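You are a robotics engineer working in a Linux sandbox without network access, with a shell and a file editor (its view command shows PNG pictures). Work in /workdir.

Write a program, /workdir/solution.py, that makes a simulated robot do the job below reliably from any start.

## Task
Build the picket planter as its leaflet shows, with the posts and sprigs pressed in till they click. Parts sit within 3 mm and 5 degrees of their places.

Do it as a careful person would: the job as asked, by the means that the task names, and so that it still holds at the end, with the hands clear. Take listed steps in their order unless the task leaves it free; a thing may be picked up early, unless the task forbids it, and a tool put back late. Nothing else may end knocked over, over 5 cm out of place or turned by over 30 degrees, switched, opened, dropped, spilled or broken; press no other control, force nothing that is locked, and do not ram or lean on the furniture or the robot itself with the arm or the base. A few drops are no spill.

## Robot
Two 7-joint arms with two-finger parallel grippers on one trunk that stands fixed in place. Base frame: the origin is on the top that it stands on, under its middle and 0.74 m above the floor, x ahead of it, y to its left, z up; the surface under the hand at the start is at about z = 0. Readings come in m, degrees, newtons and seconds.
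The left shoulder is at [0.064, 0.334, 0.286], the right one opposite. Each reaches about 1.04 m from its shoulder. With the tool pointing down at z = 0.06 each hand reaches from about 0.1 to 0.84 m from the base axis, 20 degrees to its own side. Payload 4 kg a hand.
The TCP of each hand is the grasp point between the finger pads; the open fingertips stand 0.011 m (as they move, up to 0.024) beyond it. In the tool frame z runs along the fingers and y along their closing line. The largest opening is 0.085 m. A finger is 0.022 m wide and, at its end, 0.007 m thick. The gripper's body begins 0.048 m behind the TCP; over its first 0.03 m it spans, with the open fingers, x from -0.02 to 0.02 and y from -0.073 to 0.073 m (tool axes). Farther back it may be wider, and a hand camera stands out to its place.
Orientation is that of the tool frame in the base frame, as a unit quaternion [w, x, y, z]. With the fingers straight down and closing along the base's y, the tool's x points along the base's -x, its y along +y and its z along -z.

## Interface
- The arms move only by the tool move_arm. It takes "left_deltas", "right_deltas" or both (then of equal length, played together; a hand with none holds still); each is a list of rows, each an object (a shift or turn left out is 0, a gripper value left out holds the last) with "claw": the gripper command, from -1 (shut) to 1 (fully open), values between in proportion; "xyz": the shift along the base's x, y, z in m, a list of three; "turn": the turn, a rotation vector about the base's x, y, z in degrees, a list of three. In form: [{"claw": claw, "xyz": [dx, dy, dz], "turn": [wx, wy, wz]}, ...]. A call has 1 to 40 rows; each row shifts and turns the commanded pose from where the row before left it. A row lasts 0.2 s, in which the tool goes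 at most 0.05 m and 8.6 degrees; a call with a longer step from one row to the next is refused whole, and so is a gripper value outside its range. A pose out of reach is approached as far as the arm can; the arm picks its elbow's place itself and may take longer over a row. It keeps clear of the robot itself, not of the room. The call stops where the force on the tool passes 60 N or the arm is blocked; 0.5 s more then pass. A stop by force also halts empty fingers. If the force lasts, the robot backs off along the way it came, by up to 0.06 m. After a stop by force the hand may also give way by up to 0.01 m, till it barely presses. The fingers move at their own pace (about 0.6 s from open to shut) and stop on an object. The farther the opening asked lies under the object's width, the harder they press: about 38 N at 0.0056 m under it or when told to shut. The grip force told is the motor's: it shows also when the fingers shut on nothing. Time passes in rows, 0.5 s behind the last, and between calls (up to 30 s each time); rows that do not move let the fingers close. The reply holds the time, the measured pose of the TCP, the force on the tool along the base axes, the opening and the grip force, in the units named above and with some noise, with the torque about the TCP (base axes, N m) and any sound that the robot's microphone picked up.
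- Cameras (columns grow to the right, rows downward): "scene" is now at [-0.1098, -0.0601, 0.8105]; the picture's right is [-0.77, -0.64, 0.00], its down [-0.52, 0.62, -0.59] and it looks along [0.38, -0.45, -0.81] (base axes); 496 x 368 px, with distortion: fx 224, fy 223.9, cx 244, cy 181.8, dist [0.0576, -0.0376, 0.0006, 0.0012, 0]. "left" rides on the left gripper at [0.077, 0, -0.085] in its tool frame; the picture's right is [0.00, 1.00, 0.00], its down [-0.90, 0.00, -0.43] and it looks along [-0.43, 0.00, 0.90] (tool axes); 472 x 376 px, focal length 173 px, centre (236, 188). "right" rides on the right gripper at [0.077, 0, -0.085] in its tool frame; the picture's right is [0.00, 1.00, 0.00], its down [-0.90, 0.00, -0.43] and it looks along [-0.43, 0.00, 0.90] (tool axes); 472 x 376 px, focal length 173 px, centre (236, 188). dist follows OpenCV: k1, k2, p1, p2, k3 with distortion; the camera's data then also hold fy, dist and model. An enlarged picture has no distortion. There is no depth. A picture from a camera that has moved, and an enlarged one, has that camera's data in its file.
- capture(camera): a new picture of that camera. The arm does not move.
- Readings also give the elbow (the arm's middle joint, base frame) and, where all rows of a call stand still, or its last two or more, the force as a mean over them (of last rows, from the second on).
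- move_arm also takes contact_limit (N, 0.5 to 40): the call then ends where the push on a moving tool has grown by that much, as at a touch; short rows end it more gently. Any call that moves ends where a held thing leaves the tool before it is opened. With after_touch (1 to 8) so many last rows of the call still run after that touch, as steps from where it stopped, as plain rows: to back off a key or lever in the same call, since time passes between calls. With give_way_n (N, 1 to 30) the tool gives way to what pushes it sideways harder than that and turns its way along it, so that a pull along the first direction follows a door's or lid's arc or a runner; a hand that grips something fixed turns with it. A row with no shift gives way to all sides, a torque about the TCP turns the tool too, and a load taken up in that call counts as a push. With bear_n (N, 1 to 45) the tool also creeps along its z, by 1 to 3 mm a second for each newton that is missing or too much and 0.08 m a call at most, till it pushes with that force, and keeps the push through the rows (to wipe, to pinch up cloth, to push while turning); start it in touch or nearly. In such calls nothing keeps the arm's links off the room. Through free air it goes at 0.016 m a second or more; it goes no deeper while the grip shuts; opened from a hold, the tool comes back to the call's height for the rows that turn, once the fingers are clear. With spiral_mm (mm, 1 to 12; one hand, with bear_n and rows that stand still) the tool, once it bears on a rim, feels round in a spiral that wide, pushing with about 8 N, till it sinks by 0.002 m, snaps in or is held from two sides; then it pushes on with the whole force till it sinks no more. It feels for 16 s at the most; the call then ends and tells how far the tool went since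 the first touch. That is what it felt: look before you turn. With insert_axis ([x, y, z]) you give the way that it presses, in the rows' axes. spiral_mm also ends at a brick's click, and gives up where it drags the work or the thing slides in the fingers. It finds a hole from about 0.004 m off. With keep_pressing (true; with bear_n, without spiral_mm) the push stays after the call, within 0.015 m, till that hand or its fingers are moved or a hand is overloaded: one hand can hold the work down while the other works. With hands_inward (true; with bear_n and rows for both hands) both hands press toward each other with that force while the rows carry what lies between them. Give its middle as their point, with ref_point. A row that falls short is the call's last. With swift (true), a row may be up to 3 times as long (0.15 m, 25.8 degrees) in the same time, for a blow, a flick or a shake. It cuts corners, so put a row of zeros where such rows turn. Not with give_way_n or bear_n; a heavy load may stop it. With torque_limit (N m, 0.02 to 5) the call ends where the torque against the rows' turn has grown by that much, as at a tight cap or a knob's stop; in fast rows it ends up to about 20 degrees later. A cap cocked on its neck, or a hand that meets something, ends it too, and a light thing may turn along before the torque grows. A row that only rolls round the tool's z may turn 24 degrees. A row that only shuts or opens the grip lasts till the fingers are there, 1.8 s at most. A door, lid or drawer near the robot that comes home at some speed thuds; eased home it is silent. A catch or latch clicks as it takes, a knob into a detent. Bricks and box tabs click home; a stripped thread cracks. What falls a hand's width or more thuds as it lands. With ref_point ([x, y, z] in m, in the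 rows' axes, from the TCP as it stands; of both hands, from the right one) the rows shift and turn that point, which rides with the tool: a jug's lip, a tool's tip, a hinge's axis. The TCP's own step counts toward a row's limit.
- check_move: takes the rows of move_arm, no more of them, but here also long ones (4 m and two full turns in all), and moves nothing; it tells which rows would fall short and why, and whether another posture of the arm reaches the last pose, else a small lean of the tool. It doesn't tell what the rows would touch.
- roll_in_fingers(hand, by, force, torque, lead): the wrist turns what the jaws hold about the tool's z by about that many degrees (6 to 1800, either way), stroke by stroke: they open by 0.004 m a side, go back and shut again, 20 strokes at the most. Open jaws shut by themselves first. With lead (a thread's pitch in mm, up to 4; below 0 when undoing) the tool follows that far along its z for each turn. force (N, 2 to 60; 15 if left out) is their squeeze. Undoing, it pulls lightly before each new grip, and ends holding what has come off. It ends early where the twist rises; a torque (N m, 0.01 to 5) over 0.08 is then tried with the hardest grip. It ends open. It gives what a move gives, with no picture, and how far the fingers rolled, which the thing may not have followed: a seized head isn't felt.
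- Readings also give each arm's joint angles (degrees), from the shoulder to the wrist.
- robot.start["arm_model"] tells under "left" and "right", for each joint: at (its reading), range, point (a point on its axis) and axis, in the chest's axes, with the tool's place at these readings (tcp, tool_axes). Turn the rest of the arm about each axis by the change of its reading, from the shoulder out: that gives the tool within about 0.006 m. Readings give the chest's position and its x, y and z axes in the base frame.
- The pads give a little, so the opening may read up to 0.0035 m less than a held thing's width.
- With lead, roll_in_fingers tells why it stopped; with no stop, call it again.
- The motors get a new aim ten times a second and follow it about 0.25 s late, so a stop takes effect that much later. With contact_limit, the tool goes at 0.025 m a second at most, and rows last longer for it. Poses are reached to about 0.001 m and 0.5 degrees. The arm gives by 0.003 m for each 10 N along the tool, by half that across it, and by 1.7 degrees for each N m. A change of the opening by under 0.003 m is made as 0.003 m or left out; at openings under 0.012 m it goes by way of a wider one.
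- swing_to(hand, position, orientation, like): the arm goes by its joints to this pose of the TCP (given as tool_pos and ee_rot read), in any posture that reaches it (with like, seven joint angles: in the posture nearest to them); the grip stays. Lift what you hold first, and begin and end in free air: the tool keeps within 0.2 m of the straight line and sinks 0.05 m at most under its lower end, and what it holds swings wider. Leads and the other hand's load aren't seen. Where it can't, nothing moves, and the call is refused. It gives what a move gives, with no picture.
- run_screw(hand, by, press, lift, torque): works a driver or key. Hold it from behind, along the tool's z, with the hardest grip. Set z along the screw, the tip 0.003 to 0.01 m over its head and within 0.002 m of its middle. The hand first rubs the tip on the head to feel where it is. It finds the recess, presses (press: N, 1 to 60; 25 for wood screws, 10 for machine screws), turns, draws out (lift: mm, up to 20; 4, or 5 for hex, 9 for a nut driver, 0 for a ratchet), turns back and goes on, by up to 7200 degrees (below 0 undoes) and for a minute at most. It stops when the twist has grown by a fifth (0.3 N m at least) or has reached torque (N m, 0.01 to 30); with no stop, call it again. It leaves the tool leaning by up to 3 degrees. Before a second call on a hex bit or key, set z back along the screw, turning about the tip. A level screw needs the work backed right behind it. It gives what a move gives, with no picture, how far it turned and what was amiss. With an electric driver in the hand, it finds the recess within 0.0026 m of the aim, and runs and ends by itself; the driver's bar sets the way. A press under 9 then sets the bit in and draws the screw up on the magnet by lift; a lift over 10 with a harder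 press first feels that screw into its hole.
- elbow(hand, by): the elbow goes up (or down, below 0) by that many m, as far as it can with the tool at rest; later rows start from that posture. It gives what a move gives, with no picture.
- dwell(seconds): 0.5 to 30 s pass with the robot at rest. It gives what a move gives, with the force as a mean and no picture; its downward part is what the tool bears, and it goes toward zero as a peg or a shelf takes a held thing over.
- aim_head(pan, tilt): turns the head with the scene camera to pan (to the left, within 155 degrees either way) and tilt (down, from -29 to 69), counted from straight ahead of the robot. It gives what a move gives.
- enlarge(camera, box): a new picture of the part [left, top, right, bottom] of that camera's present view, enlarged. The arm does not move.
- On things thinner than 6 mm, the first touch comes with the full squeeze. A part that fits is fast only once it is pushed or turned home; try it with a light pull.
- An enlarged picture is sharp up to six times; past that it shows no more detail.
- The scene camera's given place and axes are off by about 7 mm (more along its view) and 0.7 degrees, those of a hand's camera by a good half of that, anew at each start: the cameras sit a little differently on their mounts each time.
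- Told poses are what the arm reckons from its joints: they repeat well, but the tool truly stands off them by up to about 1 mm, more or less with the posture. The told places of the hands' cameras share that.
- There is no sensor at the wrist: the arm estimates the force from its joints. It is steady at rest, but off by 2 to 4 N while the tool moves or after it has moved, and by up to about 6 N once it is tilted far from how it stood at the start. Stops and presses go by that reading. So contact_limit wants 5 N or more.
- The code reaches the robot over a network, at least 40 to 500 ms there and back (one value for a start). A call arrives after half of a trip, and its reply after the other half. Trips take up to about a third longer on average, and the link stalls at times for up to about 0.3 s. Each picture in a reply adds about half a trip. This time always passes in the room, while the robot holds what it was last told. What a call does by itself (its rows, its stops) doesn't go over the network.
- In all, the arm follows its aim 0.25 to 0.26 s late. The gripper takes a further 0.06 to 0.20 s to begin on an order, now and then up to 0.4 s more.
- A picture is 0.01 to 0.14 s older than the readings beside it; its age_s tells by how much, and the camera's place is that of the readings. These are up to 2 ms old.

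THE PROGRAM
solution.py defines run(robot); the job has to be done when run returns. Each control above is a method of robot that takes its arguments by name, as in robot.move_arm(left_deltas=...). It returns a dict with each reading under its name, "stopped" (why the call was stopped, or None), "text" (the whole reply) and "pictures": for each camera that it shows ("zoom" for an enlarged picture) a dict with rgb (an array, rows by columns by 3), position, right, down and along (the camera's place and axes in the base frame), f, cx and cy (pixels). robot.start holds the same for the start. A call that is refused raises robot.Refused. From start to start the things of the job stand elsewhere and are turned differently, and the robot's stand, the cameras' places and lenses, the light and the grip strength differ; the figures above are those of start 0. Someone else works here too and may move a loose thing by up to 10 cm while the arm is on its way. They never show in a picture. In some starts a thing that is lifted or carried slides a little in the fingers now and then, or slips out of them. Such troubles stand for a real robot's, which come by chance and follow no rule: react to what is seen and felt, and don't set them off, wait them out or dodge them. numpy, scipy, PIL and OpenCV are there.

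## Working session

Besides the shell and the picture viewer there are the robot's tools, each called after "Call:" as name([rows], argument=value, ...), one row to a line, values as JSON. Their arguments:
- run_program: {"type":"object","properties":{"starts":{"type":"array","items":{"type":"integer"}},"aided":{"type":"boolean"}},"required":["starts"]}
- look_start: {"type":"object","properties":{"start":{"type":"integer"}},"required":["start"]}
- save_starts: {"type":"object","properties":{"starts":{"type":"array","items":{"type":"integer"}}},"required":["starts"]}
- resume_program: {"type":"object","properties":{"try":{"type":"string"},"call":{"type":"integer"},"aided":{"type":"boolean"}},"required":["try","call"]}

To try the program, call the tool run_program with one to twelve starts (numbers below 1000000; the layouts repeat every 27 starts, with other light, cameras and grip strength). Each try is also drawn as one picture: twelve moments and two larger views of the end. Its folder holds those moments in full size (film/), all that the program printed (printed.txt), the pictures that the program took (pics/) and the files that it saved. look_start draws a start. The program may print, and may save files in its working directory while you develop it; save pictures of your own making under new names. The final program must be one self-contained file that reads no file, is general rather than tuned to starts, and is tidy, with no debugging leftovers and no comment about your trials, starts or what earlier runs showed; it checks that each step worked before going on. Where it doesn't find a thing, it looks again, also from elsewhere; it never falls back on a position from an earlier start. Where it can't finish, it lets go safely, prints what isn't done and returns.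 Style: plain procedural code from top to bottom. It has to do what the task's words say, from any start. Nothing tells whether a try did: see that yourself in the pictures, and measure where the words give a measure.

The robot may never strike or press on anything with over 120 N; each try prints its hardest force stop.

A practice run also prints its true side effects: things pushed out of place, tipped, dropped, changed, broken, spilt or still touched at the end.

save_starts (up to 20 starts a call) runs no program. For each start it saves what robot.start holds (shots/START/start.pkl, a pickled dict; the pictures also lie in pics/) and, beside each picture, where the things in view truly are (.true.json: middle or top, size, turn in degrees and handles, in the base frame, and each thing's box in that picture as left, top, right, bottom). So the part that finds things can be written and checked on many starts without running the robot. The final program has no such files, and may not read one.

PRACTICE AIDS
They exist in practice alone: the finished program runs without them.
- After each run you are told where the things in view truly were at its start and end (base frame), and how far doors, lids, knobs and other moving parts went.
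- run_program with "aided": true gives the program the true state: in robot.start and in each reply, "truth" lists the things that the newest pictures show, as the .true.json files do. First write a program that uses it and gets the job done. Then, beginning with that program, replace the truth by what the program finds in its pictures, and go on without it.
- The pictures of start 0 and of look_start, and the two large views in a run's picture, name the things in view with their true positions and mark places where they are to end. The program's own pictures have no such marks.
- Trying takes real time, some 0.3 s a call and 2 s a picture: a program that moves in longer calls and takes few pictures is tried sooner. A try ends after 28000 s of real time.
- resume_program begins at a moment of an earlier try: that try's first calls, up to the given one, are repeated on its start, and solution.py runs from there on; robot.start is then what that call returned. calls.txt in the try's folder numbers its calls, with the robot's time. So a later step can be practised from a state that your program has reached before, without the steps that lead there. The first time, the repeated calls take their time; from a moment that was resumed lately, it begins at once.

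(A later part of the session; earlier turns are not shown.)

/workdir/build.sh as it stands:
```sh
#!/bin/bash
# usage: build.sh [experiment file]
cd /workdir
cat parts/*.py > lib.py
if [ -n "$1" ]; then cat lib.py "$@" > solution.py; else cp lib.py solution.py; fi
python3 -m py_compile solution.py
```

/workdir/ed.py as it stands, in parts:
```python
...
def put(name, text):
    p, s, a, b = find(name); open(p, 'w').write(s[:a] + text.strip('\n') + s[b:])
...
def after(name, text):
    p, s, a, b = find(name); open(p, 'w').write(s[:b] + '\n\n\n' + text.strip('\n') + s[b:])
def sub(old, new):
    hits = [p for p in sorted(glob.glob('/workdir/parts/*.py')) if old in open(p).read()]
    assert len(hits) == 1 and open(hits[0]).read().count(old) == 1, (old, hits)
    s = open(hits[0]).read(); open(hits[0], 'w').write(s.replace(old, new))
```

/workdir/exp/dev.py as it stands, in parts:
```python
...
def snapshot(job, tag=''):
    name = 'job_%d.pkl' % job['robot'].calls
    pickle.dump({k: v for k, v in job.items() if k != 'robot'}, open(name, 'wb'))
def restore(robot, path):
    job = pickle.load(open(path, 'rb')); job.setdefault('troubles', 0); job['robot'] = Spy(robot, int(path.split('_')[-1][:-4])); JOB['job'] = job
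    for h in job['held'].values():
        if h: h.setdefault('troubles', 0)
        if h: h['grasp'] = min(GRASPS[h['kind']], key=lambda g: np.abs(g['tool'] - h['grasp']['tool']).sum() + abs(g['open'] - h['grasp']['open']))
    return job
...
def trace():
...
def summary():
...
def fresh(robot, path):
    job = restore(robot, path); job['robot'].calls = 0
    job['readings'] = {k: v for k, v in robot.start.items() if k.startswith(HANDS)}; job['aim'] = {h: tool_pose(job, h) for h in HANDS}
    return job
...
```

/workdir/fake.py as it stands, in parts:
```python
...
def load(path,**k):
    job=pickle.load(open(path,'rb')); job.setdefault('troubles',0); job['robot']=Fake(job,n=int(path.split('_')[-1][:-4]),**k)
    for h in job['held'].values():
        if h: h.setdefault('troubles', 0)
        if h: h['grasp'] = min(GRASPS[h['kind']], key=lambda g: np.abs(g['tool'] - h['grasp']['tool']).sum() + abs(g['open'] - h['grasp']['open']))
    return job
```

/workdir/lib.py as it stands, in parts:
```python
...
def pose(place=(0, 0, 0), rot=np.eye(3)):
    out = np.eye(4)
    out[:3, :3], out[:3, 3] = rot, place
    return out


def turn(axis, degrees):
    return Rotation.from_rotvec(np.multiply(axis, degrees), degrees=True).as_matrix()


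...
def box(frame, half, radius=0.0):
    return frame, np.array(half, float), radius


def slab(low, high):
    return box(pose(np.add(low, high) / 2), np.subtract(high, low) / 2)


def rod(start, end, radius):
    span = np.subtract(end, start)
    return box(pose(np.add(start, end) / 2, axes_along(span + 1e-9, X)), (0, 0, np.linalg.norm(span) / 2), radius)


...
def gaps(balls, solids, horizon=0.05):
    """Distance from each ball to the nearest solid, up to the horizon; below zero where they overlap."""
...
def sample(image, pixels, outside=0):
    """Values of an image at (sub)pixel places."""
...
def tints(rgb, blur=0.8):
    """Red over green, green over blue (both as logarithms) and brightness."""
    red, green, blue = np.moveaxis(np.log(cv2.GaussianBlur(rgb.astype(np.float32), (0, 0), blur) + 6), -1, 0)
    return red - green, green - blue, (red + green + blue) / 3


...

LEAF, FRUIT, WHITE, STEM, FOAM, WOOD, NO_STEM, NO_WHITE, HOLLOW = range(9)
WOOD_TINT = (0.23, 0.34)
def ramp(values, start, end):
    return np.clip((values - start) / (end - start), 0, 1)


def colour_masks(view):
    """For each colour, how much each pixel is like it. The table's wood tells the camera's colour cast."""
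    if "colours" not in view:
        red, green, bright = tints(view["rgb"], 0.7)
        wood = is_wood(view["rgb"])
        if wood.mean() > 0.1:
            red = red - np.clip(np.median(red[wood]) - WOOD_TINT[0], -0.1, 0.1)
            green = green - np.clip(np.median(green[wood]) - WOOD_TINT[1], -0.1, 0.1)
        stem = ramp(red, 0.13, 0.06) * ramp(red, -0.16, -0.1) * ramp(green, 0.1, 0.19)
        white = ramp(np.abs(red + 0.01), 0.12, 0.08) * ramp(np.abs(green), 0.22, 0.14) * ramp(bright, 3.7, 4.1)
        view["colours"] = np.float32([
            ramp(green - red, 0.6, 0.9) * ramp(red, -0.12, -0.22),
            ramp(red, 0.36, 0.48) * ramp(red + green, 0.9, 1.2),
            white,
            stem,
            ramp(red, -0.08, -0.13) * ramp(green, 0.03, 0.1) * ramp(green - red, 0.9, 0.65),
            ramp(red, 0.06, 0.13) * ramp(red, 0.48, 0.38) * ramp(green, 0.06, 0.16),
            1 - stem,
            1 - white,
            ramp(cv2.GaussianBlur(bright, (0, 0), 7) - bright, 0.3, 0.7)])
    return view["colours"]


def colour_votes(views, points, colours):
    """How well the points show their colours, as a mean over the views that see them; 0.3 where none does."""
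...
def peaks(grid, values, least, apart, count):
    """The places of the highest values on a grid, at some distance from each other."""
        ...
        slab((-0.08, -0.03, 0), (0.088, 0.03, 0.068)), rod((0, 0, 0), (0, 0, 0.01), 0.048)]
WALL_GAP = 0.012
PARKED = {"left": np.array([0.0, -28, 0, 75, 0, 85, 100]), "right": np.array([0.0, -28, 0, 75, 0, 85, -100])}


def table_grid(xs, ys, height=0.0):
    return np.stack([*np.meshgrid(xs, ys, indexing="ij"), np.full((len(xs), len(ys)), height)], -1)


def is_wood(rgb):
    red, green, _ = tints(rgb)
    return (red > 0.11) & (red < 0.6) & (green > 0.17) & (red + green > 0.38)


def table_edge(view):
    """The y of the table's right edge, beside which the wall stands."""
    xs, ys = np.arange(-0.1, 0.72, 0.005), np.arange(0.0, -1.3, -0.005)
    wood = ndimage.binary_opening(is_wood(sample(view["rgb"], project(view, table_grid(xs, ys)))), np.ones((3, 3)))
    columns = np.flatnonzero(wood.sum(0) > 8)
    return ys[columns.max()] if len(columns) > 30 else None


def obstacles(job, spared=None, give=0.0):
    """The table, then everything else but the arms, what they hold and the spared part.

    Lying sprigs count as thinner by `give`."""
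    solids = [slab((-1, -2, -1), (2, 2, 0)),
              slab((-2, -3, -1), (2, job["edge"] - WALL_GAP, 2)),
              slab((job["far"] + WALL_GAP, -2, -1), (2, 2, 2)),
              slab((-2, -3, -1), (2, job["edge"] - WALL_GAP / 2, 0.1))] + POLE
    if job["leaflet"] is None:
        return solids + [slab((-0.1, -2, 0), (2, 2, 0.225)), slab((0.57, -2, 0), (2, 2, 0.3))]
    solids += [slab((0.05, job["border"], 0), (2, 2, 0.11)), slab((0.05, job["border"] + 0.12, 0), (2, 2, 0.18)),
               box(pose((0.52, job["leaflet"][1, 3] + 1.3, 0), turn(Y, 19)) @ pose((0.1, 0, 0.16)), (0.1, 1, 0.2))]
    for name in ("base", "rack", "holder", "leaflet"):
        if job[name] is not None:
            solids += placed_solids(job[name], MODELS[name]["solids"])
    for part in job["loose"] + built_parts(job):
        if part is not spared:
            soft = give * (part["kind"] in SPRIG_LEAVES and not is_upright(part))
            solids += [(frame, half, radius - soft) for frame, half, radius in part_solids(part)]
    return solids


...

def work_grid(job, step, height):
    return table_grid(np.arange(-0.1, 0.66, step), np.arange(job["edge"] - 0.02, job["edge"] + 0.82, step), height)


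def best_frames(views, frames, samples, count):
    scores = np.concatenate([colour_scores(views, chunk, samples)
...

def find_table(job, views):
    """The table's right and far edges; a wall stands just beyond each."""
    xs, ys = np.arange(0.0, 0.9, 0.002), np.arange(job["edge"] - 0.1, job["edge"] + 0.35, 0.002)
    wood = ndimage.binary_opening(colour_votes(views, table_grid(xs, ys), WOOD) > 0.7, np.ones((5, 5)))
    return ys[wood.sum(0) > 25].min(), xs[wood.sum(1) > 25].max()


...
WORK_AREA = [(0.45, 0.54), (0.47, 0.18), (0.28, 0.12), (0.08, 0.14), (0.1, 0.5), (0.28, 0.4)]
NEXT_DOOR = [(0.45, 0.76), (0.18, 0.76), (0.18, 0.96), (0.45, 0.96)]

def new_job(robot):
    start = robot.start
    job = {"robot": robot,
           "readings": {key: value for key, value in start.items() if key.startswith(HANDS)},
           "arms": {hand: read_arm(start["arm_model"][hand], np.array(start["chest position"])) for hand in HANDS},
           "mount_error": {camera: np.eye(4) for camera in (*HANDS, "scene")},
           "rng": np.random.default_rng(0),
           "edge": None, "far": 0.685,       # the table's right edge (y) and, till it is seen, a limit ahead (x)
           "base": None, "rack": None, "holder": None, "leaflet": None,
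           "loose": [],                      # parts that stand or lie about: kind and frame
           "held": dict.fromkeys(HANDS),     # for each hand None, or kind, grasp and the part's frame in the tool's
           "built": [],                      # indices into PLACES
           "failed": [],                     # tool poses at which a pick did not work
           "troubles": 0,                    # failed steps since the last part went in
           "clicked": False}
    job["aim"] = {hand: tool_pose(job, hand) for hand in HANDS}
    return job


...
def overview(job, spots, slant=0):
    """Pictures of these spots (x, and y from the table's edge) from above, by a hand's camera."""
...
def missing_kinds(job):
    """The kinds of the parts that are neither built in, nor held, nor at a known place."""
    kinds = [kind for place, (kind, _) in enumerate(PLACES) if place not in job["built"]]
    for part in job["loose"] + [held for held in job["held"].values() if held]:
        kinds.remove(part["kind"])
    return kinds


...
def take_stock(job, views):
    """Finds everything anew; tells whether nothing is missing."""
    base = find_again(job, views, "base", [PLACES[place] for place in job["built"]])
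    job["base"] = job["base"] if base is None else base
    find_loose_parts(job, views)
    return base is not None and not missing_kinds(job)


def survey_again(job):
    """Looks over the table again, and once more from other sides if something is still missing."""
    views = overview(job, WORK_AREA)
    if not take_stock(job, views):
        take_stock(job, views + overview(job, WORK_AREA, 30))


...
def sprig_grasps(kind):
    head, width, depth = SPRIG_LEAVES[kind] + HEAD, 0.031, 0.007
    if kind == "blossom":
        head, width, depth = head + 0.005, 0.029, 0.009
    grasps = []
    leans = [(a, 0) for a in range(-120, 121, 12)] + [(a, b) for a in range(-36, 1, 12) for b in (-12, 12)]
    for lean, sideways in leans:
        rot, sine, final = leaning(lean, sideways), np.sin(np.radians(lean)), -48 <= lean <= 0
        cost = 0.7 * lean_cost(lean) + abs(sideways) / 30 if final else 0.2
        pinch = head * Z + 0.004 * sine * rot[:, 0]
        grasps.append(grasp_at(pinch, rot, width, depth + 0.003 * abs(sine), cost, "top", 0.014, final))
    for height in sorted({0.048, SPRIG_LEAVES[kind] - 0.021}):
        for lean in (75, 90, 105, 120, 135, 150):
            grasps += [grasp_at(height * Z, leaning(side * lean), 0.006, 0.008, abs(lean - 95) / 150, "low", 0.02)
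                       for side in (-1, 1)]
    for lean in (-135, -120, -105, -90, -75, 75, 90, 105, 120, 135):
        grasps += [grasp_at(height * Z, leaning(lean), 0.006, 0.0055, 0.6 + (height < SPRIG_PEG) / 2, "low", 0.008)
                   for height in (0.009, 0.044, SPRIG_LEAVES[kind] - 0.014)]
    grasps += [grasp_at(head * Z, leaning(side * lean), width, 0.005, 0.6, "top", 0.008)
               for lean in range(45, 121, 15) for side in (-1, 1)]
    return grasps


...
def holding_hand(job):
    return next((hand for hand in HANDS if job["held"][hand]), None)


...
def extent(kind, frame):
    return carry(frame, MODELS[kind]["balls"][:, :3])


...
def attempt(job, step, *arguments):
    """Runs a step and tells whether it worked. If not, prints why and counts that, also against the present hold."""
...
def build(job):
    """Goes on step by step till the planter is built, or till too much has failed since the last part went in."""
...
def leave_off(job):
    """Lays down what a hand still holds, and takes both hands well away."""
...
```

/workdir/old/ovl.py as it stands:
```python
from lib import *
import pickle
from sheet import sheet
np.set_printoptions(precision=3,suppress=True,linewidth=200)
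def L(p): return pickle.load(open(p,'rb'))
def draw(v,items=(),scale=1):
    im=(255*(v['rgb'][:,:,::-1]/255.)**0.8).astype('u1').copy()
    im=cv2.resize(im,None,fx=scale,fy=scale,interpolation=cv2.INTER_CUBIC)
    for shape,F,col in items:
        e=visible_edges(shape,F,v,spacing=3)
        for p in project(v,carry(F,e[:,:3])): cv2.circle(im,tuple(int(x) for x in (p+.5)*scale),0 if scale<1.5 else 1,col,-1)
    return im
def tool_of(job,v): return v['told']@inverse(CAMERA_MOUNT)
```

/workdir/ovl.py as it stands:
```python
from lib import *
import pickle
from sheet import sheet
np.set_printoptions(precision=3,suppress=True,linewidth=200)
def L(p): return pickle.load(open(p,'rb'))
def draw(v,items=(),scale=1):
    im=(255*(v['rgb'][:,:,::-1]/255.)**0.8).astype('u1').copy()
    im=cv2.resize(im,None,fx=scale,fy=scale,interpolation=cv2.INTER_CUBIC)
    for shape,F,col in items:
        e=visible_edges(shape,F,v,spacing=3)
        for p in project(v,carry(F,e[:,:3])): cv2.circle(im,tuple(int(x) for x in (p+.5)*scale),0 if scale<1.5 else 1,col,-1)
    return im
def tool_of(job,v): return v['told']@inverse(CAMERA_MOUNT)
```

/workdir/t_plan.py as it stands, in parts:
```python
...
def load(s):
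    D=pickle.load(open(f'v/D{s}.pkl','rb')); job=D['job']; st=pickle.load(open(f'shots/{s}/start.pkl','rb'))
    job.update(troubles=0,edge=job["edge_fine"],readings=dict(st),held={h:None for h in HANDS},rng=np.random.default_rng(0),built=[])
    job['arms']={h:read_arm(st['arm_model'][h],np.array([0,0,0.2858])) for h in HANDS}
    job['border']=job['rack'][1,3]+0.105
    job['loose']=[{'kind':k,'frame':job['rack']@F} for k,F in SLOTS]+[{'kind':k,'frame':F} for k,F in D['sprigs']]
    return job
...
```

View /workdir/tmp/a.png

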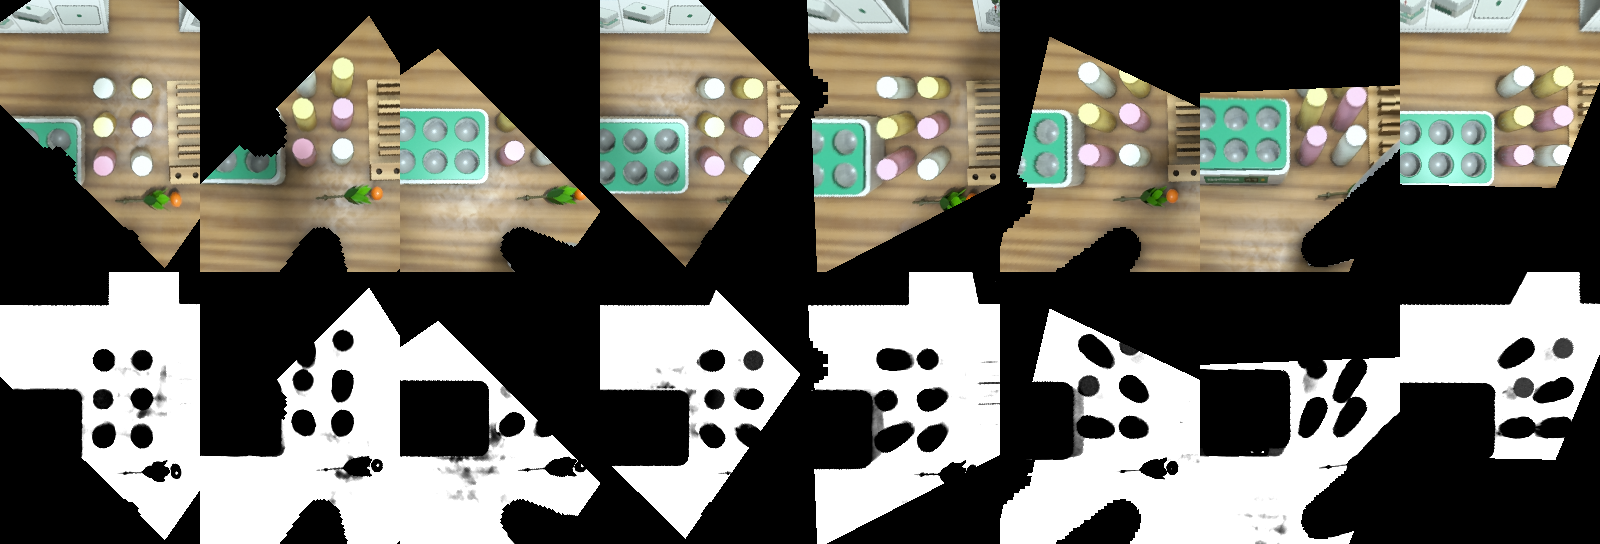

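```bash
cd /workdir && ls shots | head -40 | tr '\n' ' '; python3 - <<'EOF'
import json,glob
for s in (0,1,2):
    for f in sorted(glob.glob(f'/workdir/shots/{s}/pics/*.true.json')):
        T=json.load(open(f))
        T=T if isinstance(T,list) else T.get('things',T)
        print(f,len(T))
        if s==0:
            for t in T: print('  ',t['name'],t.get('centre'),t.get('size'))
EOF
```

```text
0 1 10 11 12 13 14 15 16 17 18 19 2 20 21 22 23 24 25 26 3 4 5 6 7 8 9 /workdir/shots/0/pics/000_left.true.json 16
   planter base [0.22, -0.368, 0.026] [0.168, 0.168, 0.052]
   fence panel [0.177, -0.16, 0.053] [0.133, 0.008, 0.098]
   fence panel [0.227, -0.162, 0.053] [0.133, 0.008, 0.098]
   fence panel [0.277, -0.163, 0.053] [0.133, 0.008, 0.098]
   fence panel [0.327, -0.165, 0.053] [0.133, 0.008, 0.098]
   corner post [0.124, -0.095, 0.058] [0.018, 0.018, 0.103]
   corner post [0.122, -0.137, 0.058] [0.018, 0.018, 0.103]
   corner post [0.121, -0.179, 0.058] [0.018, 0.018, 0.103]
   corner post [0.12, -0.221, 0.058] [0.018, 0.018, 0.103]
   tall mandarin sprig [0.426, -0.255, 0.017] [0.052, 0.052, 0.197]
   blossom sprig [0.24, -0.643, 0.018] [0.052, 0.052, 0.165]
   blossom sprig [0.035, -0.521, 0.018] [0.052, 0.052, 0.165]
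   short mandarin sprig [0.373, -0.368, 0.025] [0.052, 0.052, 0.159]
   short mandarin sprig [0.374, -0.663, 0.025] [0.052, 0.052, 0.159]
   short mandarin sprig [0.458, -0.57, 0.025] [0.052, 0.052, 0.159]
   short mandarin sprig [0.465, -0.361, 0.025] [0.052, 0.052, 0.159]
/workdir/shots/0/pics/000_right.true.json 16
   planter base [0.22, -0.368, 0.026] [0.168, 0.168, 0.052]
   fence panel [0.177, -0.16, 0.053] [0.133, 0.008, 0.098]
   fence panel [0.227, -0.162, 0.053] [0.133, 0.008, 0.098]
   fence panel [0.277, -0.163, 0.053] [0.133, 0.008, 0.098]
   fence panel [0.327, -0.165, 0.053] [0.133, 0.008, 0.098]
   corner post [0.124, -0.095, 0.058] [0.018, 0.018, 0.103]
   corner post [0.122, -0.137, 0.058] [0.018, 0.018, 0.103]
   corner post [0.121, -0.179, 0.058] [0.018, 0.018, 0.103]
   corner post [0.12, -0.221, 0.058] [0.018, 0.018, 0.103]
   tall mandarin sprig [0.426, -0.255, 0.017] [0.052, 0.052, 0.197]
   blossom sprig [0.24, -0.643, 0.018] [0.052, 0.052, 0.165]
   blossom sprig [0.035, -0.521, 0.018] [0.052, 0.052, 0.165]
   short mandarin sprig [0.373, -0.368, 0.025] [0.052, 0.052, 0.159]
   short mandarin sprig [0.374, -0.663, 0.025] [0.052, 0.052, 0.159]
   short mandarin sprig [0.458, -0.57, 0.025] [0.052, 0.052, 0.159]
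   short mandarin sprig [0.465, -0.361, 0.025] [0.052, 0.052, 0.159]
/workdir/shots/0/pics/000_scene.true.json 16
   planter base [0.22, -0.368, 0.026] [0.168, 0.168, 0.052]
   fence panel [0.177, -0.16, 0.053] [0.133, 0.008, 0.098]
   fence panel [0.227, -0.162, 0.053] [0.133, 0.008, 0.098]
   fence panel [0.277, -0.163, 0.053] [0.133, 0.008, 0.098]
   fence panel [0.327, -0.165, 0.053] [0.133, 0.008, 0.098]
   corner post [0.124, -0.095, 0.058] [0.018, 0.018, 0.103]
   corner post [0.122, -0.137, 0.058] [0.018, 0.018, 0.103]
   corner post [0.121, -0.179, 0.058] [0.018, 0.018, 0.103]
   corner post [0.12, -0.221, 0.058] [0.018, 0.018, 0.103]
   tall mandarin sprig [0.426, -0.255, 0.017] [0.052, 0.052, 0.197]
   blossom sprig [0.24, -0.643, 0.018] [0.052, 0.052, 0.165]
   blossom sprig [0.035, -0.521, 0.018] [0.052, 0.052, 0.165]
   short mandarin sprig [0.373, -0.368, 0.025] [0.052, 0.052, 0.159]
   short mandarin sprig [0.374, -0.663, 0.025] [0.052, 0.052, 0.159]
   short mandarin sprig [0.458, -0.57, 0.025] [0.052, 0.052, 0.159]
   short mandarin sprig [0.465, -0.361, 0.025] [0.052, 0.052, 0.159]
/workdir/shots/1/pics/000_left.true.json 16
/workdir/shots/1/pics/000_right.true.json 16
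/workdir/shots/1/pics/000_scene.true.json 16
/workdir/shots/2/pics/000_left.true.json 16
/workdir/shots/2/pics/000_right.true.json 16
/workdir/shots/2/pics/000_scene.true.json 16
```

```bash
cd /workdir && cat > t_tint.py <<'EOF'
from ovl import *
from fake import load
views=[L('runs/035_start40/v%d.pkl'%n) for n in (641,643,649,656)]
rows=[]
for v in views:
    red,green,bright=tints(v['rgb'],0.7); wood=is_wood(v['rgb'])
    red=red-np.clip(np.median(red[wood])-WOOD_TINT[0],-.1,.1); green=green-np.clip(np.median(green[wood])-WOOD_TINT[1],-.1,.1)
    a=[draw(v)]+[cv2.applyColorMap((255*np.clip(x,0,1)).astype('u1'),cv2.COLORMAP_JET) for x in ((red+0.1)/0.6,(green+0.1)/1.0,(green-red+0.2)/1.0)]
    rows.append(np.hstack([cv2.resize(i,(400,318)) for i in a]))
cv2.imwrite('tmp/a.png',np.vstack(rows))
EOF
python3 t_tint.py
```

```text
(no output)
```

View /workdir/tmp/a.png

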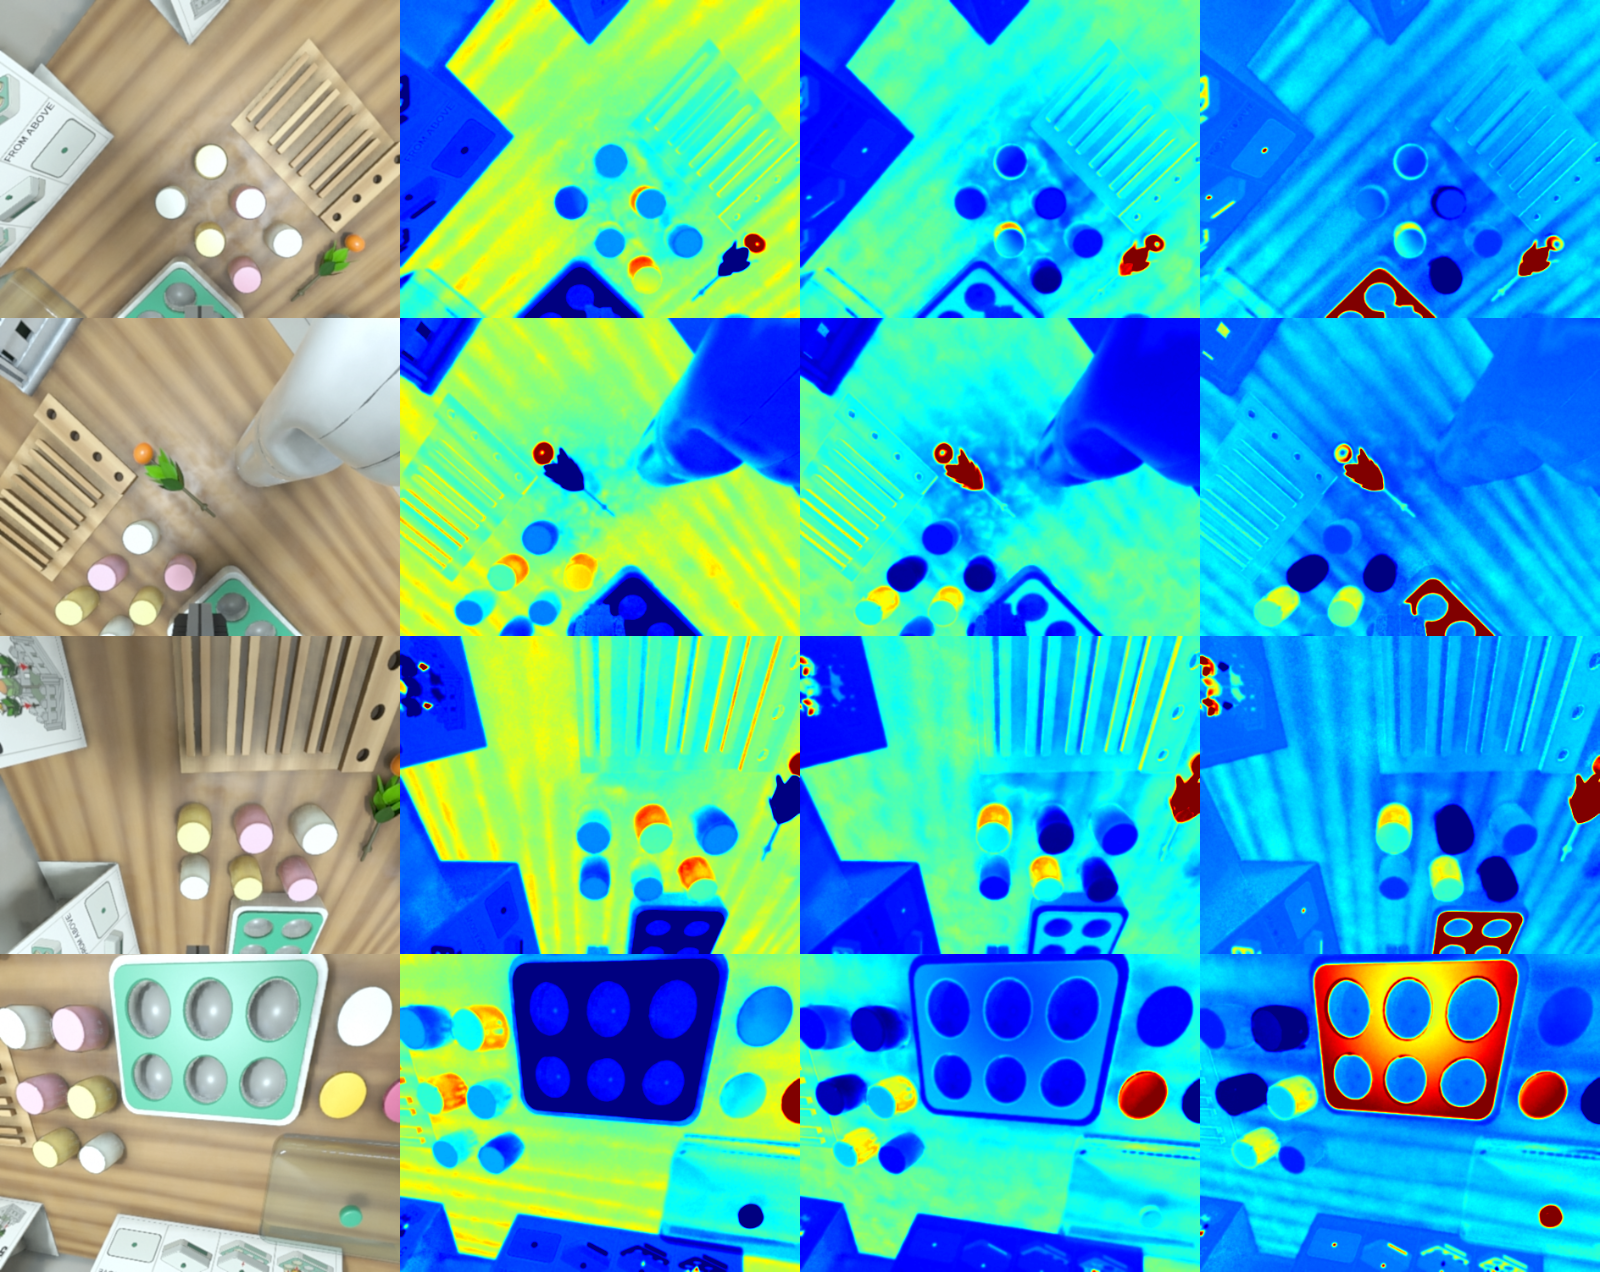

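```bash
cd /workdir && cat ed.py && cat > e1.py <<'EOF'
from ed import *
sub('''LEAF, FRUIT, WHITE, STEM, FOAM, WOOD, NO_STEM, NO_WHITE, HOLLOW = range(9)''','''LEAF, FRUIT, WHITE, STEM, FOAM, WOOD, NO_STEM, NO_WHITE, HOLLOW, NO_YELLOW = range(10)''')
EOF
python3 - <<'EOF'
import pickle,glob,numpy as np,sys
sys.path.insert(0,'/workdir')
for d in sorted(glob.glob('/workdir/runs/034*')+glob.glob('/workdir/runs/029*')):
    f=sorted(glob.glob(d+'/job_*.pkl'))[0]; j=pickle.load(open(f,'rb')); print(d[-12:], '%.3f %.3f %.3f'%(j['edge'],j['border']-j['edge'],j['far']), end=' | ')
EOF
```

```text
import glob
def find(name):
    for p in sorted(glob.glob('/workdir/parts/*.py')):
        s = open(p).read(); a = s.find('\ndef %s(' % name)
        if a >= 0:
            b = s.find('\n\n\n', a + 1); b = len(s.rstrip('\n')) if b < 0 else b
            return p, s, a + 1, b
    raise KeyError(name)
def put(name, text):
    p, s, a, b = find(name); open(p, 'w').write(s[:a] + text.strip('\n') + s[b:])
def drop(name):
    p, s, a, b = find(name); open(p, 'w').write(s[:a] + s[b + 3:])
def after(name, text):
    p, s, a, b = find(name); open(p, 'w').write(s[:b] + '\n\n\n' + text.strip('\n') + s[b:])
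def sub(old, new):
    hits = [p for p in sorted(glob.glob('/workdir/parts/*.py')) if old in open(p).read()]
    assert len(hits) == 1 and open(hits[0]).read().count(old) == 1, (old, hits)
    s = open(hits[0]).read(); open(hits[0], 'w').write(s.replace(old, new))
/029_start29 -0.885 0.692 0.736 | /029_start32 -0.835 0.681 0.684 | /029_start35 -0.784 0.672 0.718 | /029_start36 -0.484 0.692 0.732 | /029_start37 -0.786 0.682 0.734 | /029_start38 -0.783 0.687 0.734 | /029_start39 -0.885 0.674 0.736 | /029_start41 -0.482 0.670 0.734 | /029_start42 -0.886 0.690 0.734 | /029_start44 -0.735 0.661 0.684 | /029_start45 -0.734 0.676 0.684 | /029_start47 -0.484 0.662 0.732 | /034_start27 -0.734 0.685 0.686 | /034_start28 -0.832 0.657 0.684 | /034_start30 -0.687 0.662 0.732 | /034_start31 -0.733 0.679 0.682 | /034_start33 -0.484 0.675 0.734 | /034_start34 -0.484 0.673 0.734 | /034_start40 -0.433 0.667 0.734 | /034_start43 -0.483 0.668 0.732 | /034_start49 -0.885 0.658 0.734 | /034_start51 -0.885 0.676 0.734 | /034_start52 -0.484 0.677 0.732 | /034_start72 -0.736 0.677 0.684 | 
```

```bash
cd /workdir && cat > e1.py <<'EOF'
from ed import *
sub('''LEAF, FRUIT, WHITE, STEM, FOAM, WOOD, NO_STEM, NO_WHITE, HOLLOW = range(9)''','''LEAF, FRUIT, WHITE, STEM, FOAM, WOOD, NO_STEM, NO_WHITE, HOLLOW = range(9)''')
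sub('''ramp(green - red, 0.6, 0.9) * ramp(red, -0.12, -0.22),''','''ramp(green - red, 0.6, 0.9) * ramp(red, -0.12, -0.22) * ramp(green, 0.26, 0.38),''')
sub('''ramp(red, 0.06, 0.13) * ramp(red, 0.48, 0.38) * ramp(green, 0.06, 0.16),''','''ramp(red, 0.06, 0.13) * ramp(red, 0.48, 0.38) * ramp(green, 0.06, 0.16) * ramp(green - red, 0.32, 0.24),''')
EOF
cp lib.py lib_old.py; python3 e1.py && ./build.sh && cat > t_mask.py <<'EOF'
import lib, lib_old, glob, pickle, numpy as np, random
random.seed(1)
for d in sorted(glob.glob('runs/034*')+glob.glob('runs/029*')):
    fs=sorted(glob.glob(d+'/v*.pkl')); fs=random.sample(fs,25); a=np.zeros(4)
    for f in fs:
        v=pickle.load(open(f,'rb')); n=lib.colour_masks(dict(v)); o=lib_old.colour_masks(dict(v))
        a+=[n[0].sum(),o[0].sum(),n[5].sum(),o[5].sum()]
    print(d[-12:],'leaf %.3f wood %.3f'%(a[0]/a[1],a[2]/a[3]))
EOF
python3 t_mask.py
```

```text
/029_start29 leaf 0.915 wood 0.985
/029_start32 leaf 0.994 wood 0.980
/029_start35 leaf 0.978 wood 0.984
/029_start36 leaf 0.999 wood 0.987
/029_start37 leaf 0.982 wood 0.986
/029_start38 leaf 0.994 wood 0.981
/029_start39 leaf 0.940 wood 0.985
/029_start41 leaf 0.992 wood 0.988
/029_start42 leaf 0.998 wood 0.987
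/029_start44 leaf 0.998 wood 0.986
/029_start45 leaf 0.983 wood 0.978
/029_start47 leaf 0.999 wood 0.988
/034_start27 leaf 0.999 wood 0.993
/034_start28 leaf 0.999 wood 0.980
/034_start30 leaf 0.992 wood 0.987
/034_start31 leaf 0.971 wood 0.992
/034_start33 leaf 0.996 wood 0.986
/034_start34 leaf 0.997 wood 0.988
/034_start40 leaf 0.981 wood 0.991
/034_start43 leaf 0.998 wood 0.984
/034_start49 leaf 0.949 wood 0.980
/034_start51 leaf 0.988 wood 0.984
/034_start52 leaf 0.997 wood 0.985
/034_start72 leaf 0.996 wood 0.992
```

```bash
cd /workdir && cat > e2.py <<'EOF'
from ed import *
put('work_grid','''
def work_grid(job, step, height):
    width = 0.82 if job["clutter"] is None else 0.7 + MAPPED_STRIP
    return table_grid(np.arange(-0.1, 0.66, step), job["edge"] + np.arange(-0.02, width, step), height)
''')
sub('''WALL_GAP = 0.012
''','''WALL_GAP = 0.012
MAPPED_STRIP = 0.25
''')
sub('''    solids += [slab((0.05, job["border"], 0), (2, 2, 0.11)), slab((0.05, job["border"] + 0.12, 0), (2, 2, 0.18)),
               box(pose((0.52, job["leaflet"][1, 3] + 1.3, 0), turn(Y, 19)) @ pose((0.1, 0, 0.16)), (0.1, 1, 0.2))]
''','''    solids += next_door(job)
''')
after('table_edge','''
def next_door(job):
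    """Other people's things beyond the border: blocked off as a whole, unless the strip along it has been mapped."""
    stand = box(pose((0.52, job["leaflet"][1, 3] + 1.3, 0), turn(Y, 19)) @ pose((0.1, 0, 0.16)), (0.1, 1, 0.2))
    blocks = [(0, 0.11), (0.12, 0.18)] if job["clutter"] is None else [(MAPPED_STRIP, 0.18)]
    return [stand, *(job["clutter"] or ()), *(slab((0.05, job["border"] + y, 0), (2, 2, top)) for y, top in blocks)]
''')
after('find_table','''
def find_clutter(job, views):
    """Upright rods that take in whatever hides the table in the strip beyond the border, but for thin things."""
    step = 0.003
    grid = table_grid(np.arange(0.05, job["far"], step), job["border"] + np.arange(0, MAPPED_STRIP, step), 0.04)
    hidden = (colour_votes(views, grid, WOOD) < 0.35) & (colour_votes(views, grid, LEAF) < 0.6)
    grid[..., 2] = step * ndimage.distance_transform_edt(hidden)
    return [rod((x, y, 0), (x, y, 0.07), radius + 0.003) for x, y, radius in peaks(grid, grid[..., 2], 0.015, 0.02, 99)]
''')
sub('''           "loose": [], ''','''           "border": None,                   # the y beyond which other people's things stand
           "clutter": None,                  # solids round those things, once they have been mapped
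           "loose": [], ''')
sub('''NEXT_DOOR = [(0.45, 0.76), (0.18, 0.76), (0.18, 0.96), (0.45, 0.96)]''','''NEXT_DOOR = [(0.45, 0.76), (0.18, 0.76), (0.2, 0.9), (0.43, 0.9)]''')
put('survey_again','''
def has_strayed(job, part):
    return "slot" not in part and extent(part["kind"], part["frame"])[:, 1].max() > job["border"] - 0.02


def survey_again(job):
    """Looks over the table again; if something is still missing, from other sides too, and then beyond the border."""
    views = overview(job, WORK_AREA)
    if not take_stock(job, views):
        views += overview(job, WORK_AREA, 30)
        take_stock(job, views)
    if not holding_hand(job) and (missing_kinds(job) or any(has_strayed(job, part) for part in job["loose"])):
        beyond = overview(job, NEXT_DOOR) + overview(job, NEXT_DOOR, 30)
        job["clutter"] = find_clutter(job, beyond)
        take_stock(job, views + beyond)
''')
sub('abs(sideways) / 30','abs(sideways) / 10')
EOF
python3 e2.py && ./build.sh && sed -i "s/job.setdefault('troubles', 0); job\['robot'\]/job.setdefault('troubles', 0); job.setdefault('clutter'); job['robot']/" exp/dev.py && sed -i "s/job.setdefault('troubles',0); job\['robot'\]/job.setdefault('troubles',0); job.setdefault('clutter'); job['robot']/" fake.py && cat > t_clut.py <<'EOF'
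from ovl import *
from fake import load
import time
job=load('runs/035_start40/job_656.pkl')
views=[L('runs/035_start40/v%d.pkl'%n) for n in (641,643,645,647,649,651,654,656)]
xs,ys=np.arange(0.0,0.72,0.002),job['border']+np.arange(-0.1,0.4,0.002)
job['clutter']=find_clutter(job,views); print(len(job['clutter']))
ims=[]
for z in (0.0,0.02,0.04,0.055,0.07,0.085):
    g=table_grid(xs,ys,z); im=np.dstack([(255*colour_votes(views,g,WOOD)).astype('u1')]*3)
    inside=gaps(np.concatenate([g,np.zeros(g.shape[:2]+(1,))],-1),next_door(job))<0
    im[inside^ndimage.binary_erosion(inside)]=(0,0,255); ims.append(im[::-1,::-1])
cv2.imwrite('tmp/a.png',np.hstack(ims))
t=time.time(); print(take_stock(job,views),missing_kinds(job),time.time()-t)
for p in job['loose']: print(p['kind'],p['frame'][:3,3],p['frame'][:3,2])
EOF
python3 t_clut.py
```

```text
99
True [] 4.719625949859619
```

View /workdir/tmp/a.png

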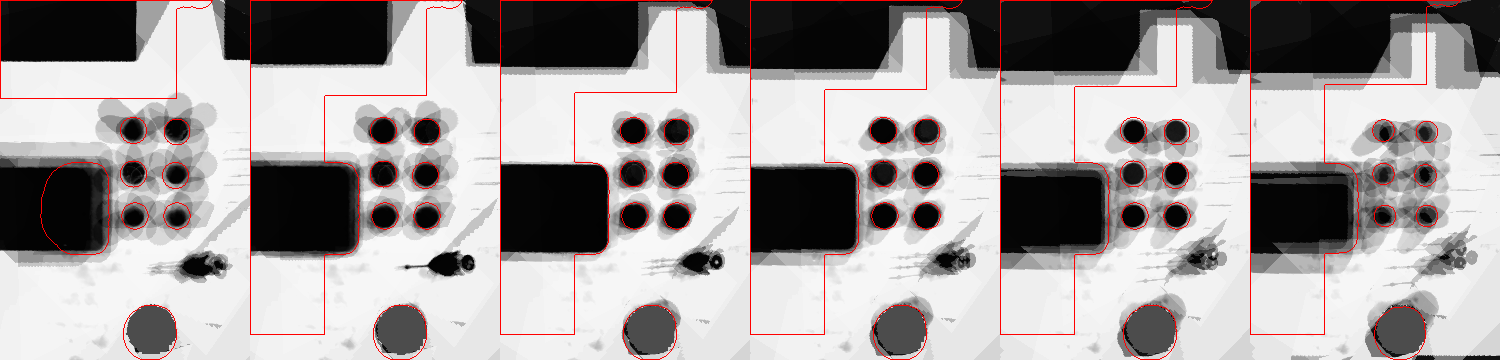

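```bash
cd /workdir && cat > e3.py <<'EOF'
from ed import *
put('find_clutter','''
def find_clutter(job, views):
    """Upright rods that take in whatever hides the table in the strip beyond the border, but for thin things."""
    step = 0.003
    grid = table_grid(np.arange(0.05, 0.55, step), job["border"] + np.arange(0, MAPPED_STRIP + 0.02, step), 0.04)
    hidden = (colour_votes(views, grid, WOOD) < 0.35) & (colour_votes(views, grid, LEAF) < 0.6)
    grid[..., 2] = step * ndimage.distance_transform_edt(hidden)
    return [rod((x, y, 0), (x, y, 0.065), radius + 0.003)
            for x, y, radius in peaks(grid, grid[..., 2], 0.015, 0.02, 400)]
''')
EOF
python3 e3.py && ./build.sh && sed -i "s/^job\['clutter'\]=find/job['held']=dict.fromkeys(HANDS)\njob['clutter']=find/" t_clut.py && python3 t_clut.py; for r in 034_start40 034_start72 035_start40 037_start40; do echo $r; ls runs/$r/job_*.pkl | sort -t_ -k3 -n | tail -5 | tr '\n' ' '; grep -n "Trouble\|RECOVER" runs/$r/printed.txt | head -4; tail -3 runs/$r/calls.txt | cut -c1-150; done
```

```text
49
True [] 6.3467371463775635
short [0.182 0.342 0.012] [ 0.08  -0.992  0.097]
034_start40
runs/034_start40/job_806.pkl runs/034_start40/job_830.pkl runs/034_start40/job_857.pkl runs/034_start40/job_883.pkl runs/034_start40/job_886.pkl 214:Trouble: the part has left the fingers.
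215:RECOVER #637 t=1608 real=3475 left [0.3189, -0.0017, 0.2959] op 0.0000 gf 27 F [1.2, -0.4, 1.0] M [0.24, 0.07, -0.02] right [0.3216, -0.3289, 0.665] op 0.0227 gf 0 F [1.5, -4.1, 1.0] M [0.61, 0.08, 0.55]
218:Trouble: no short was found.
219:RECOVER #664 t=1720 real=3727 left [0.3222, 0.3283, 0.6647] op 0.0000 gf 28 F [2.0, -2.6, -0.1] M [0.5, 0.14, 0.07] right [0.4012, -0.0709, 0.3196] op 0.0227 gf 0 F [-0.7, 1.3, 1.4] M [-0.24, -0.1, 0.11]
888 2731.3 s swing_to
889 2732.8 s swing_to
890 2736.0 s swing_to
034_start72
runs/034_start72/job_950.pkl runs/034_start72/job_974.pkl runs/034_start72/job_999.pkl runs/034_start72/job_1025.pkl runs/034_start72/job_1026.pkl 87:Trouble: the part has left the fingers.
88:RECOVER #192 t=469 real=1048 left [0.3222, 0.3286, 0.6648] op 0.0252 gf 0 F [0.6, -4.4, 0.9] M [0.45, 0.08, 0.3] right [0.4579, -0.1821, 0.1872] op 0.0000 gf 26 F [-0.1, 0.4, -0.6] M [-0.11, -0.2, -0.25]
203:Trouble: the blossom did not go in.
204:RECOVER #490 t=1284 real=2688 left [0.2416, -0.4166, 0.2366] op 0.0276 gf 34 F [-1.7, -1.0, -1.1] M [0.09, -0.17, -0.08] right [0.0509, -0.4446, 0.3091] op 0.0228 gf 0 F [3.4, 3.2, -0.8] M [-0.54, 0.08, -0.38]
1014 3397.9 s swing_to
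1015 3398.2 s enlarge
1016 3402.0 s swing_to
035_start40
runs/035_start40/job_634.pkl runs/035_start40/job_639.pkl runs/035_start40/job_656.pkl 11:Trouble: the part has left the fingers.
652 1639.8 s enlarge
653 1643.2 s swing_to
654 1643.4 s enlarge
037_start40
runs/037_start40/job_622.pkl 8:Trouble: the part has left the fingers.
635 1598.6 s enlarge
636 1601.5 s swing_to
637 1603.7 s dwell
```

```bash
cd /workdir && for p in "034_start40 635" "034_start72 628" "035_start40 637" "037_start40 637"; do set -- $p; grep "^ *$2 " runs/$1/calls.txt; done; grep -n "RECOVER #638" runs/034_start72/printed.txt | cut -c1-200; cat > exp/e43.py <<'EOF'

def run(robot):
    trace()
    t = robot.start['time']; print('time', t)
    states = {1608: '034_start40/job_637', 1678: '034_start72/job_638', 1609.9: '035_start40/job_639', 1603.7: '037_start40/job_622'}
    name = states[min(states, key=lambda k: abs(k - t))]; print(name)
    job = fresh(robot, '/workdir/runs/%s.pkl' % name)
    try:
        attempt(job, recover); build(job); leave_off(job)
    finally: snapshot(job); summary()
EOF
```

```text
635 1608.2 s dwell
628 1748.6 s dwell
637 1606.1 s dwell
637 1603.7 s dwell
254:RECOVER #638 t=1749 real=3738 left [0.3226, 0.3274, 0.6645] op 0.0228 gf 0 F [1.0, -2.4, 0.8] M [0.22, 0.34, 0.2] right [0.4647, -0.2484, 0.3455] op 0.0000 gf 26 F [-0.5, 1.6, -0.7] M [-0.21, 0.05
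```

```bash
cd /workdir && sed -i "s/1608: /1608.2: /; s/1678: /1748.6: /; s/1609.9: /1606.1: /" exp/e43.py && ./build.sh exp/dev.py exp/e43.py
```

```text
(no output)
```

Call:
resume_program(try="034_start40", call=635, aided=true)

```text
start 40: the program ran to its end; ended at 1795 s after 44 calls; force stops 0; side effects: none; picture: runs/038_start40/film.png
truly, at the start (base frame, m): planter base middle [0.172, -0.068, 0.026], turned -89.0 degrees; fence panel middle [0.3, 0.129, 0.053], turned -88.0 degrees; fence panel middle [0.35, 0.13, 0.053], turned -88.0 degrees; fence panel middle [0.4, 0.131, 0.053], turned -88.0 degrees; fence panel middle [0.45, 0.133, 0.053], turned -88.0 degrees; corner post middle [0.244, 0.19, 0.058], turned -88.0 degrees; corner post middle [0.245, 0.148, 0.058], turned -88.0 degrees; corner post middle [0.246, 0.106, 0.058], turned -88.0 degrees; corner post middle [0.247, 0.064, 0.058], turned -88.0 degrees; tall mandarin sprig middle [0.332, -0.07, 0.024], turned 119.0 degrees; blossom sprig middle [0.107, -0.181, 0.017], turned 107.0 degrees; blossom sprig middle [0.23, -0.413, 0.018], turned -91.0 degrees; short mandarin sprig middle [0.364, -0.362, 0.025], turned 109.0 degrees; short mandarin sprig middle [0.372, -0.161, 0.027], turned 118.0 degrees; short mandarin sprig middle [0.502, -0.107, 0.025], turned 117.0 degrees; short mandarin sprig middle [0.47, -0.372, 0.025], turned 119.0 degrees
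truly, at the end (base frame, m): planter base middle [0.173, -0.068, 0.026], turned -89.0 degrees; fence panel middle [0.171, 0.004, 0.068], turned 2.0 degrees; fence panel middle [0.245, -0.066, 0.068], turned -88.0 degrees; fence panel middle [0.175, -0.14, 0.068], turned -179.0 degrees; fence panel middle [0.101, -0.07, 0.068], turned -88.0 degrees; corner post middle [0.102, -0.142, 0.057], turned -179.0 degrees; corner post middle [0.099, 0.002, 0.057], turned 1.0 degrees; corner post middle [0.243, 0.006, 0.057], turned -179.0 degrees; corner post middle [0.246, -0.138, 0.057], turned 91.0 degrees; tall mandarin sprig middle [0.173, -0.068, 0.129], turned 6.0 degrees; blossom sprig middle [0.171, -0.014, 0.113], turned -17.0 degrees; blossom sprig middle [0.174, -0.122, 0.113], turned 40.0 degrees; short mandarin sprig middle [0.126, -0.096, 0.11], turned -171.0 degrees; short mandarin sprig middle [0.219, -0.04, 0.11], turned 73.0 degrees; short mandarin sprig middle [0.125, -0.042, 0.11], turned 111.0 degrees; short mandarin sprig middle [0.22, -0.094, 0.11], turned 103.0 degrees
time 1609.7
034_start40/job_637
RECOVER #0 t=0 real=0 left [0.2373, -0.0333, 0.2927] op 0.0224 gf 36 F [1.4, -1.0, 0.5] M [0.35, 0.14, -0.12] right [0.3222, -0.3289, 0.6652] op 0.0227 gf 0 F [1.1, -4.4, 1.5] M [0.75, 0.17, 0.61]
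STOCK #17 t=1679 real=124 base [172.7 -68.2   0. ] [91.4  0.   0. ] rack [351.5 130.6   0. ] [1.6 0.  0. ] holder [ 315.4 -260.1    0. ] [-0.2  0.   0. ] edge -0.433 missing []
SET #17 t=1679 real=125 14 Lt-12/45
  grip #24 [ 2.4 -1.5 -2.7] [ 0.  -1.1 -1.6] True share 0.59 op 0.0219 err [0.8 1.  2. ] tilt 2/2
  aim [174.1 -67.8   0. ] [91.5  0.   0. ] to go [-17.5 -10.9 -97.5] [ 1.5 -1.3  0. ]
  grip #28 [-0.3 -1.4 -0.6] [-0.   0.2 -0.2] True share 0.47 op 0.0297 err [0.2 0.5 1. ] tilt 0/0
  aim [172.8 -67.9   0. ] [91.6  0.   0. ] to go [ -0.7   0.3 -29.5] [-0.3 -0.2 -0. ]
   creep [-0.1 -0.   0.8] [0.2  0.08 0.01]
   creep [-0.2  0.3  0.2] [-0.42 -0.24  0.07]
   #31 move_arm t=1772 stopped=stopped in row 18 (left hand): touch 
   #35 move_arm t=1776 stopped=- snap
TIMES robot {'move_arm': 83, 'swing_to': 143, 'enlarge': 6} own {'find_way': 1, 'rate_postures': 1, 'outlooks': 1, 'make_view': 1, 'close_up': 6, 'climb': 0, 'find_edges': 0, 'fit_shape': 71, 'take_stock': 34, 'recover': 124, 'place_options': 1, 'fit_part': 1, 'fit_held': 1, 'sight_part': 41, 'creep': 25, 'set_in': 176, 'next_step': 177}
TRUE base err [-0.2  0.1  0. ] tilt 0/0 ['err [ 0.8  0.2 -0. ] tilt 0/0', 'err [-0.2  0.1 -0. ] tilt 0/0', 'err [-0.2  0.1 -0. ] tilt 0/0', 'err [ 0.8  0.1 -0. ] tilt 0/0', 'err [-0.2  0.1 -0.5] tilt 0/0', 'err [-0.2  0.1 -0.5] tilt 0/0', 'err [-0.2  0.1 -0.5] tilt 0/0', 'err [-0.2  0.1 -0.5] tilt 0/0', 'err [-0.2  0.1  0.5] tilt 0/0', 'err [0.3 0.1 0.5] tilt 0/0', 'err [0.3 0.1 0.5] tilt 0/0', 'err [ 0.3 -0.2  0.5] tilt 0/0', 'err [ 0.8 -0.2  0.5] tilt 0/0', 'err [0.3 0.4 0.5] tilt 0/0', 'err [-0.2  0.4  0.5] tilt 0/0']
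END built 15 calls 44 t 1795
```

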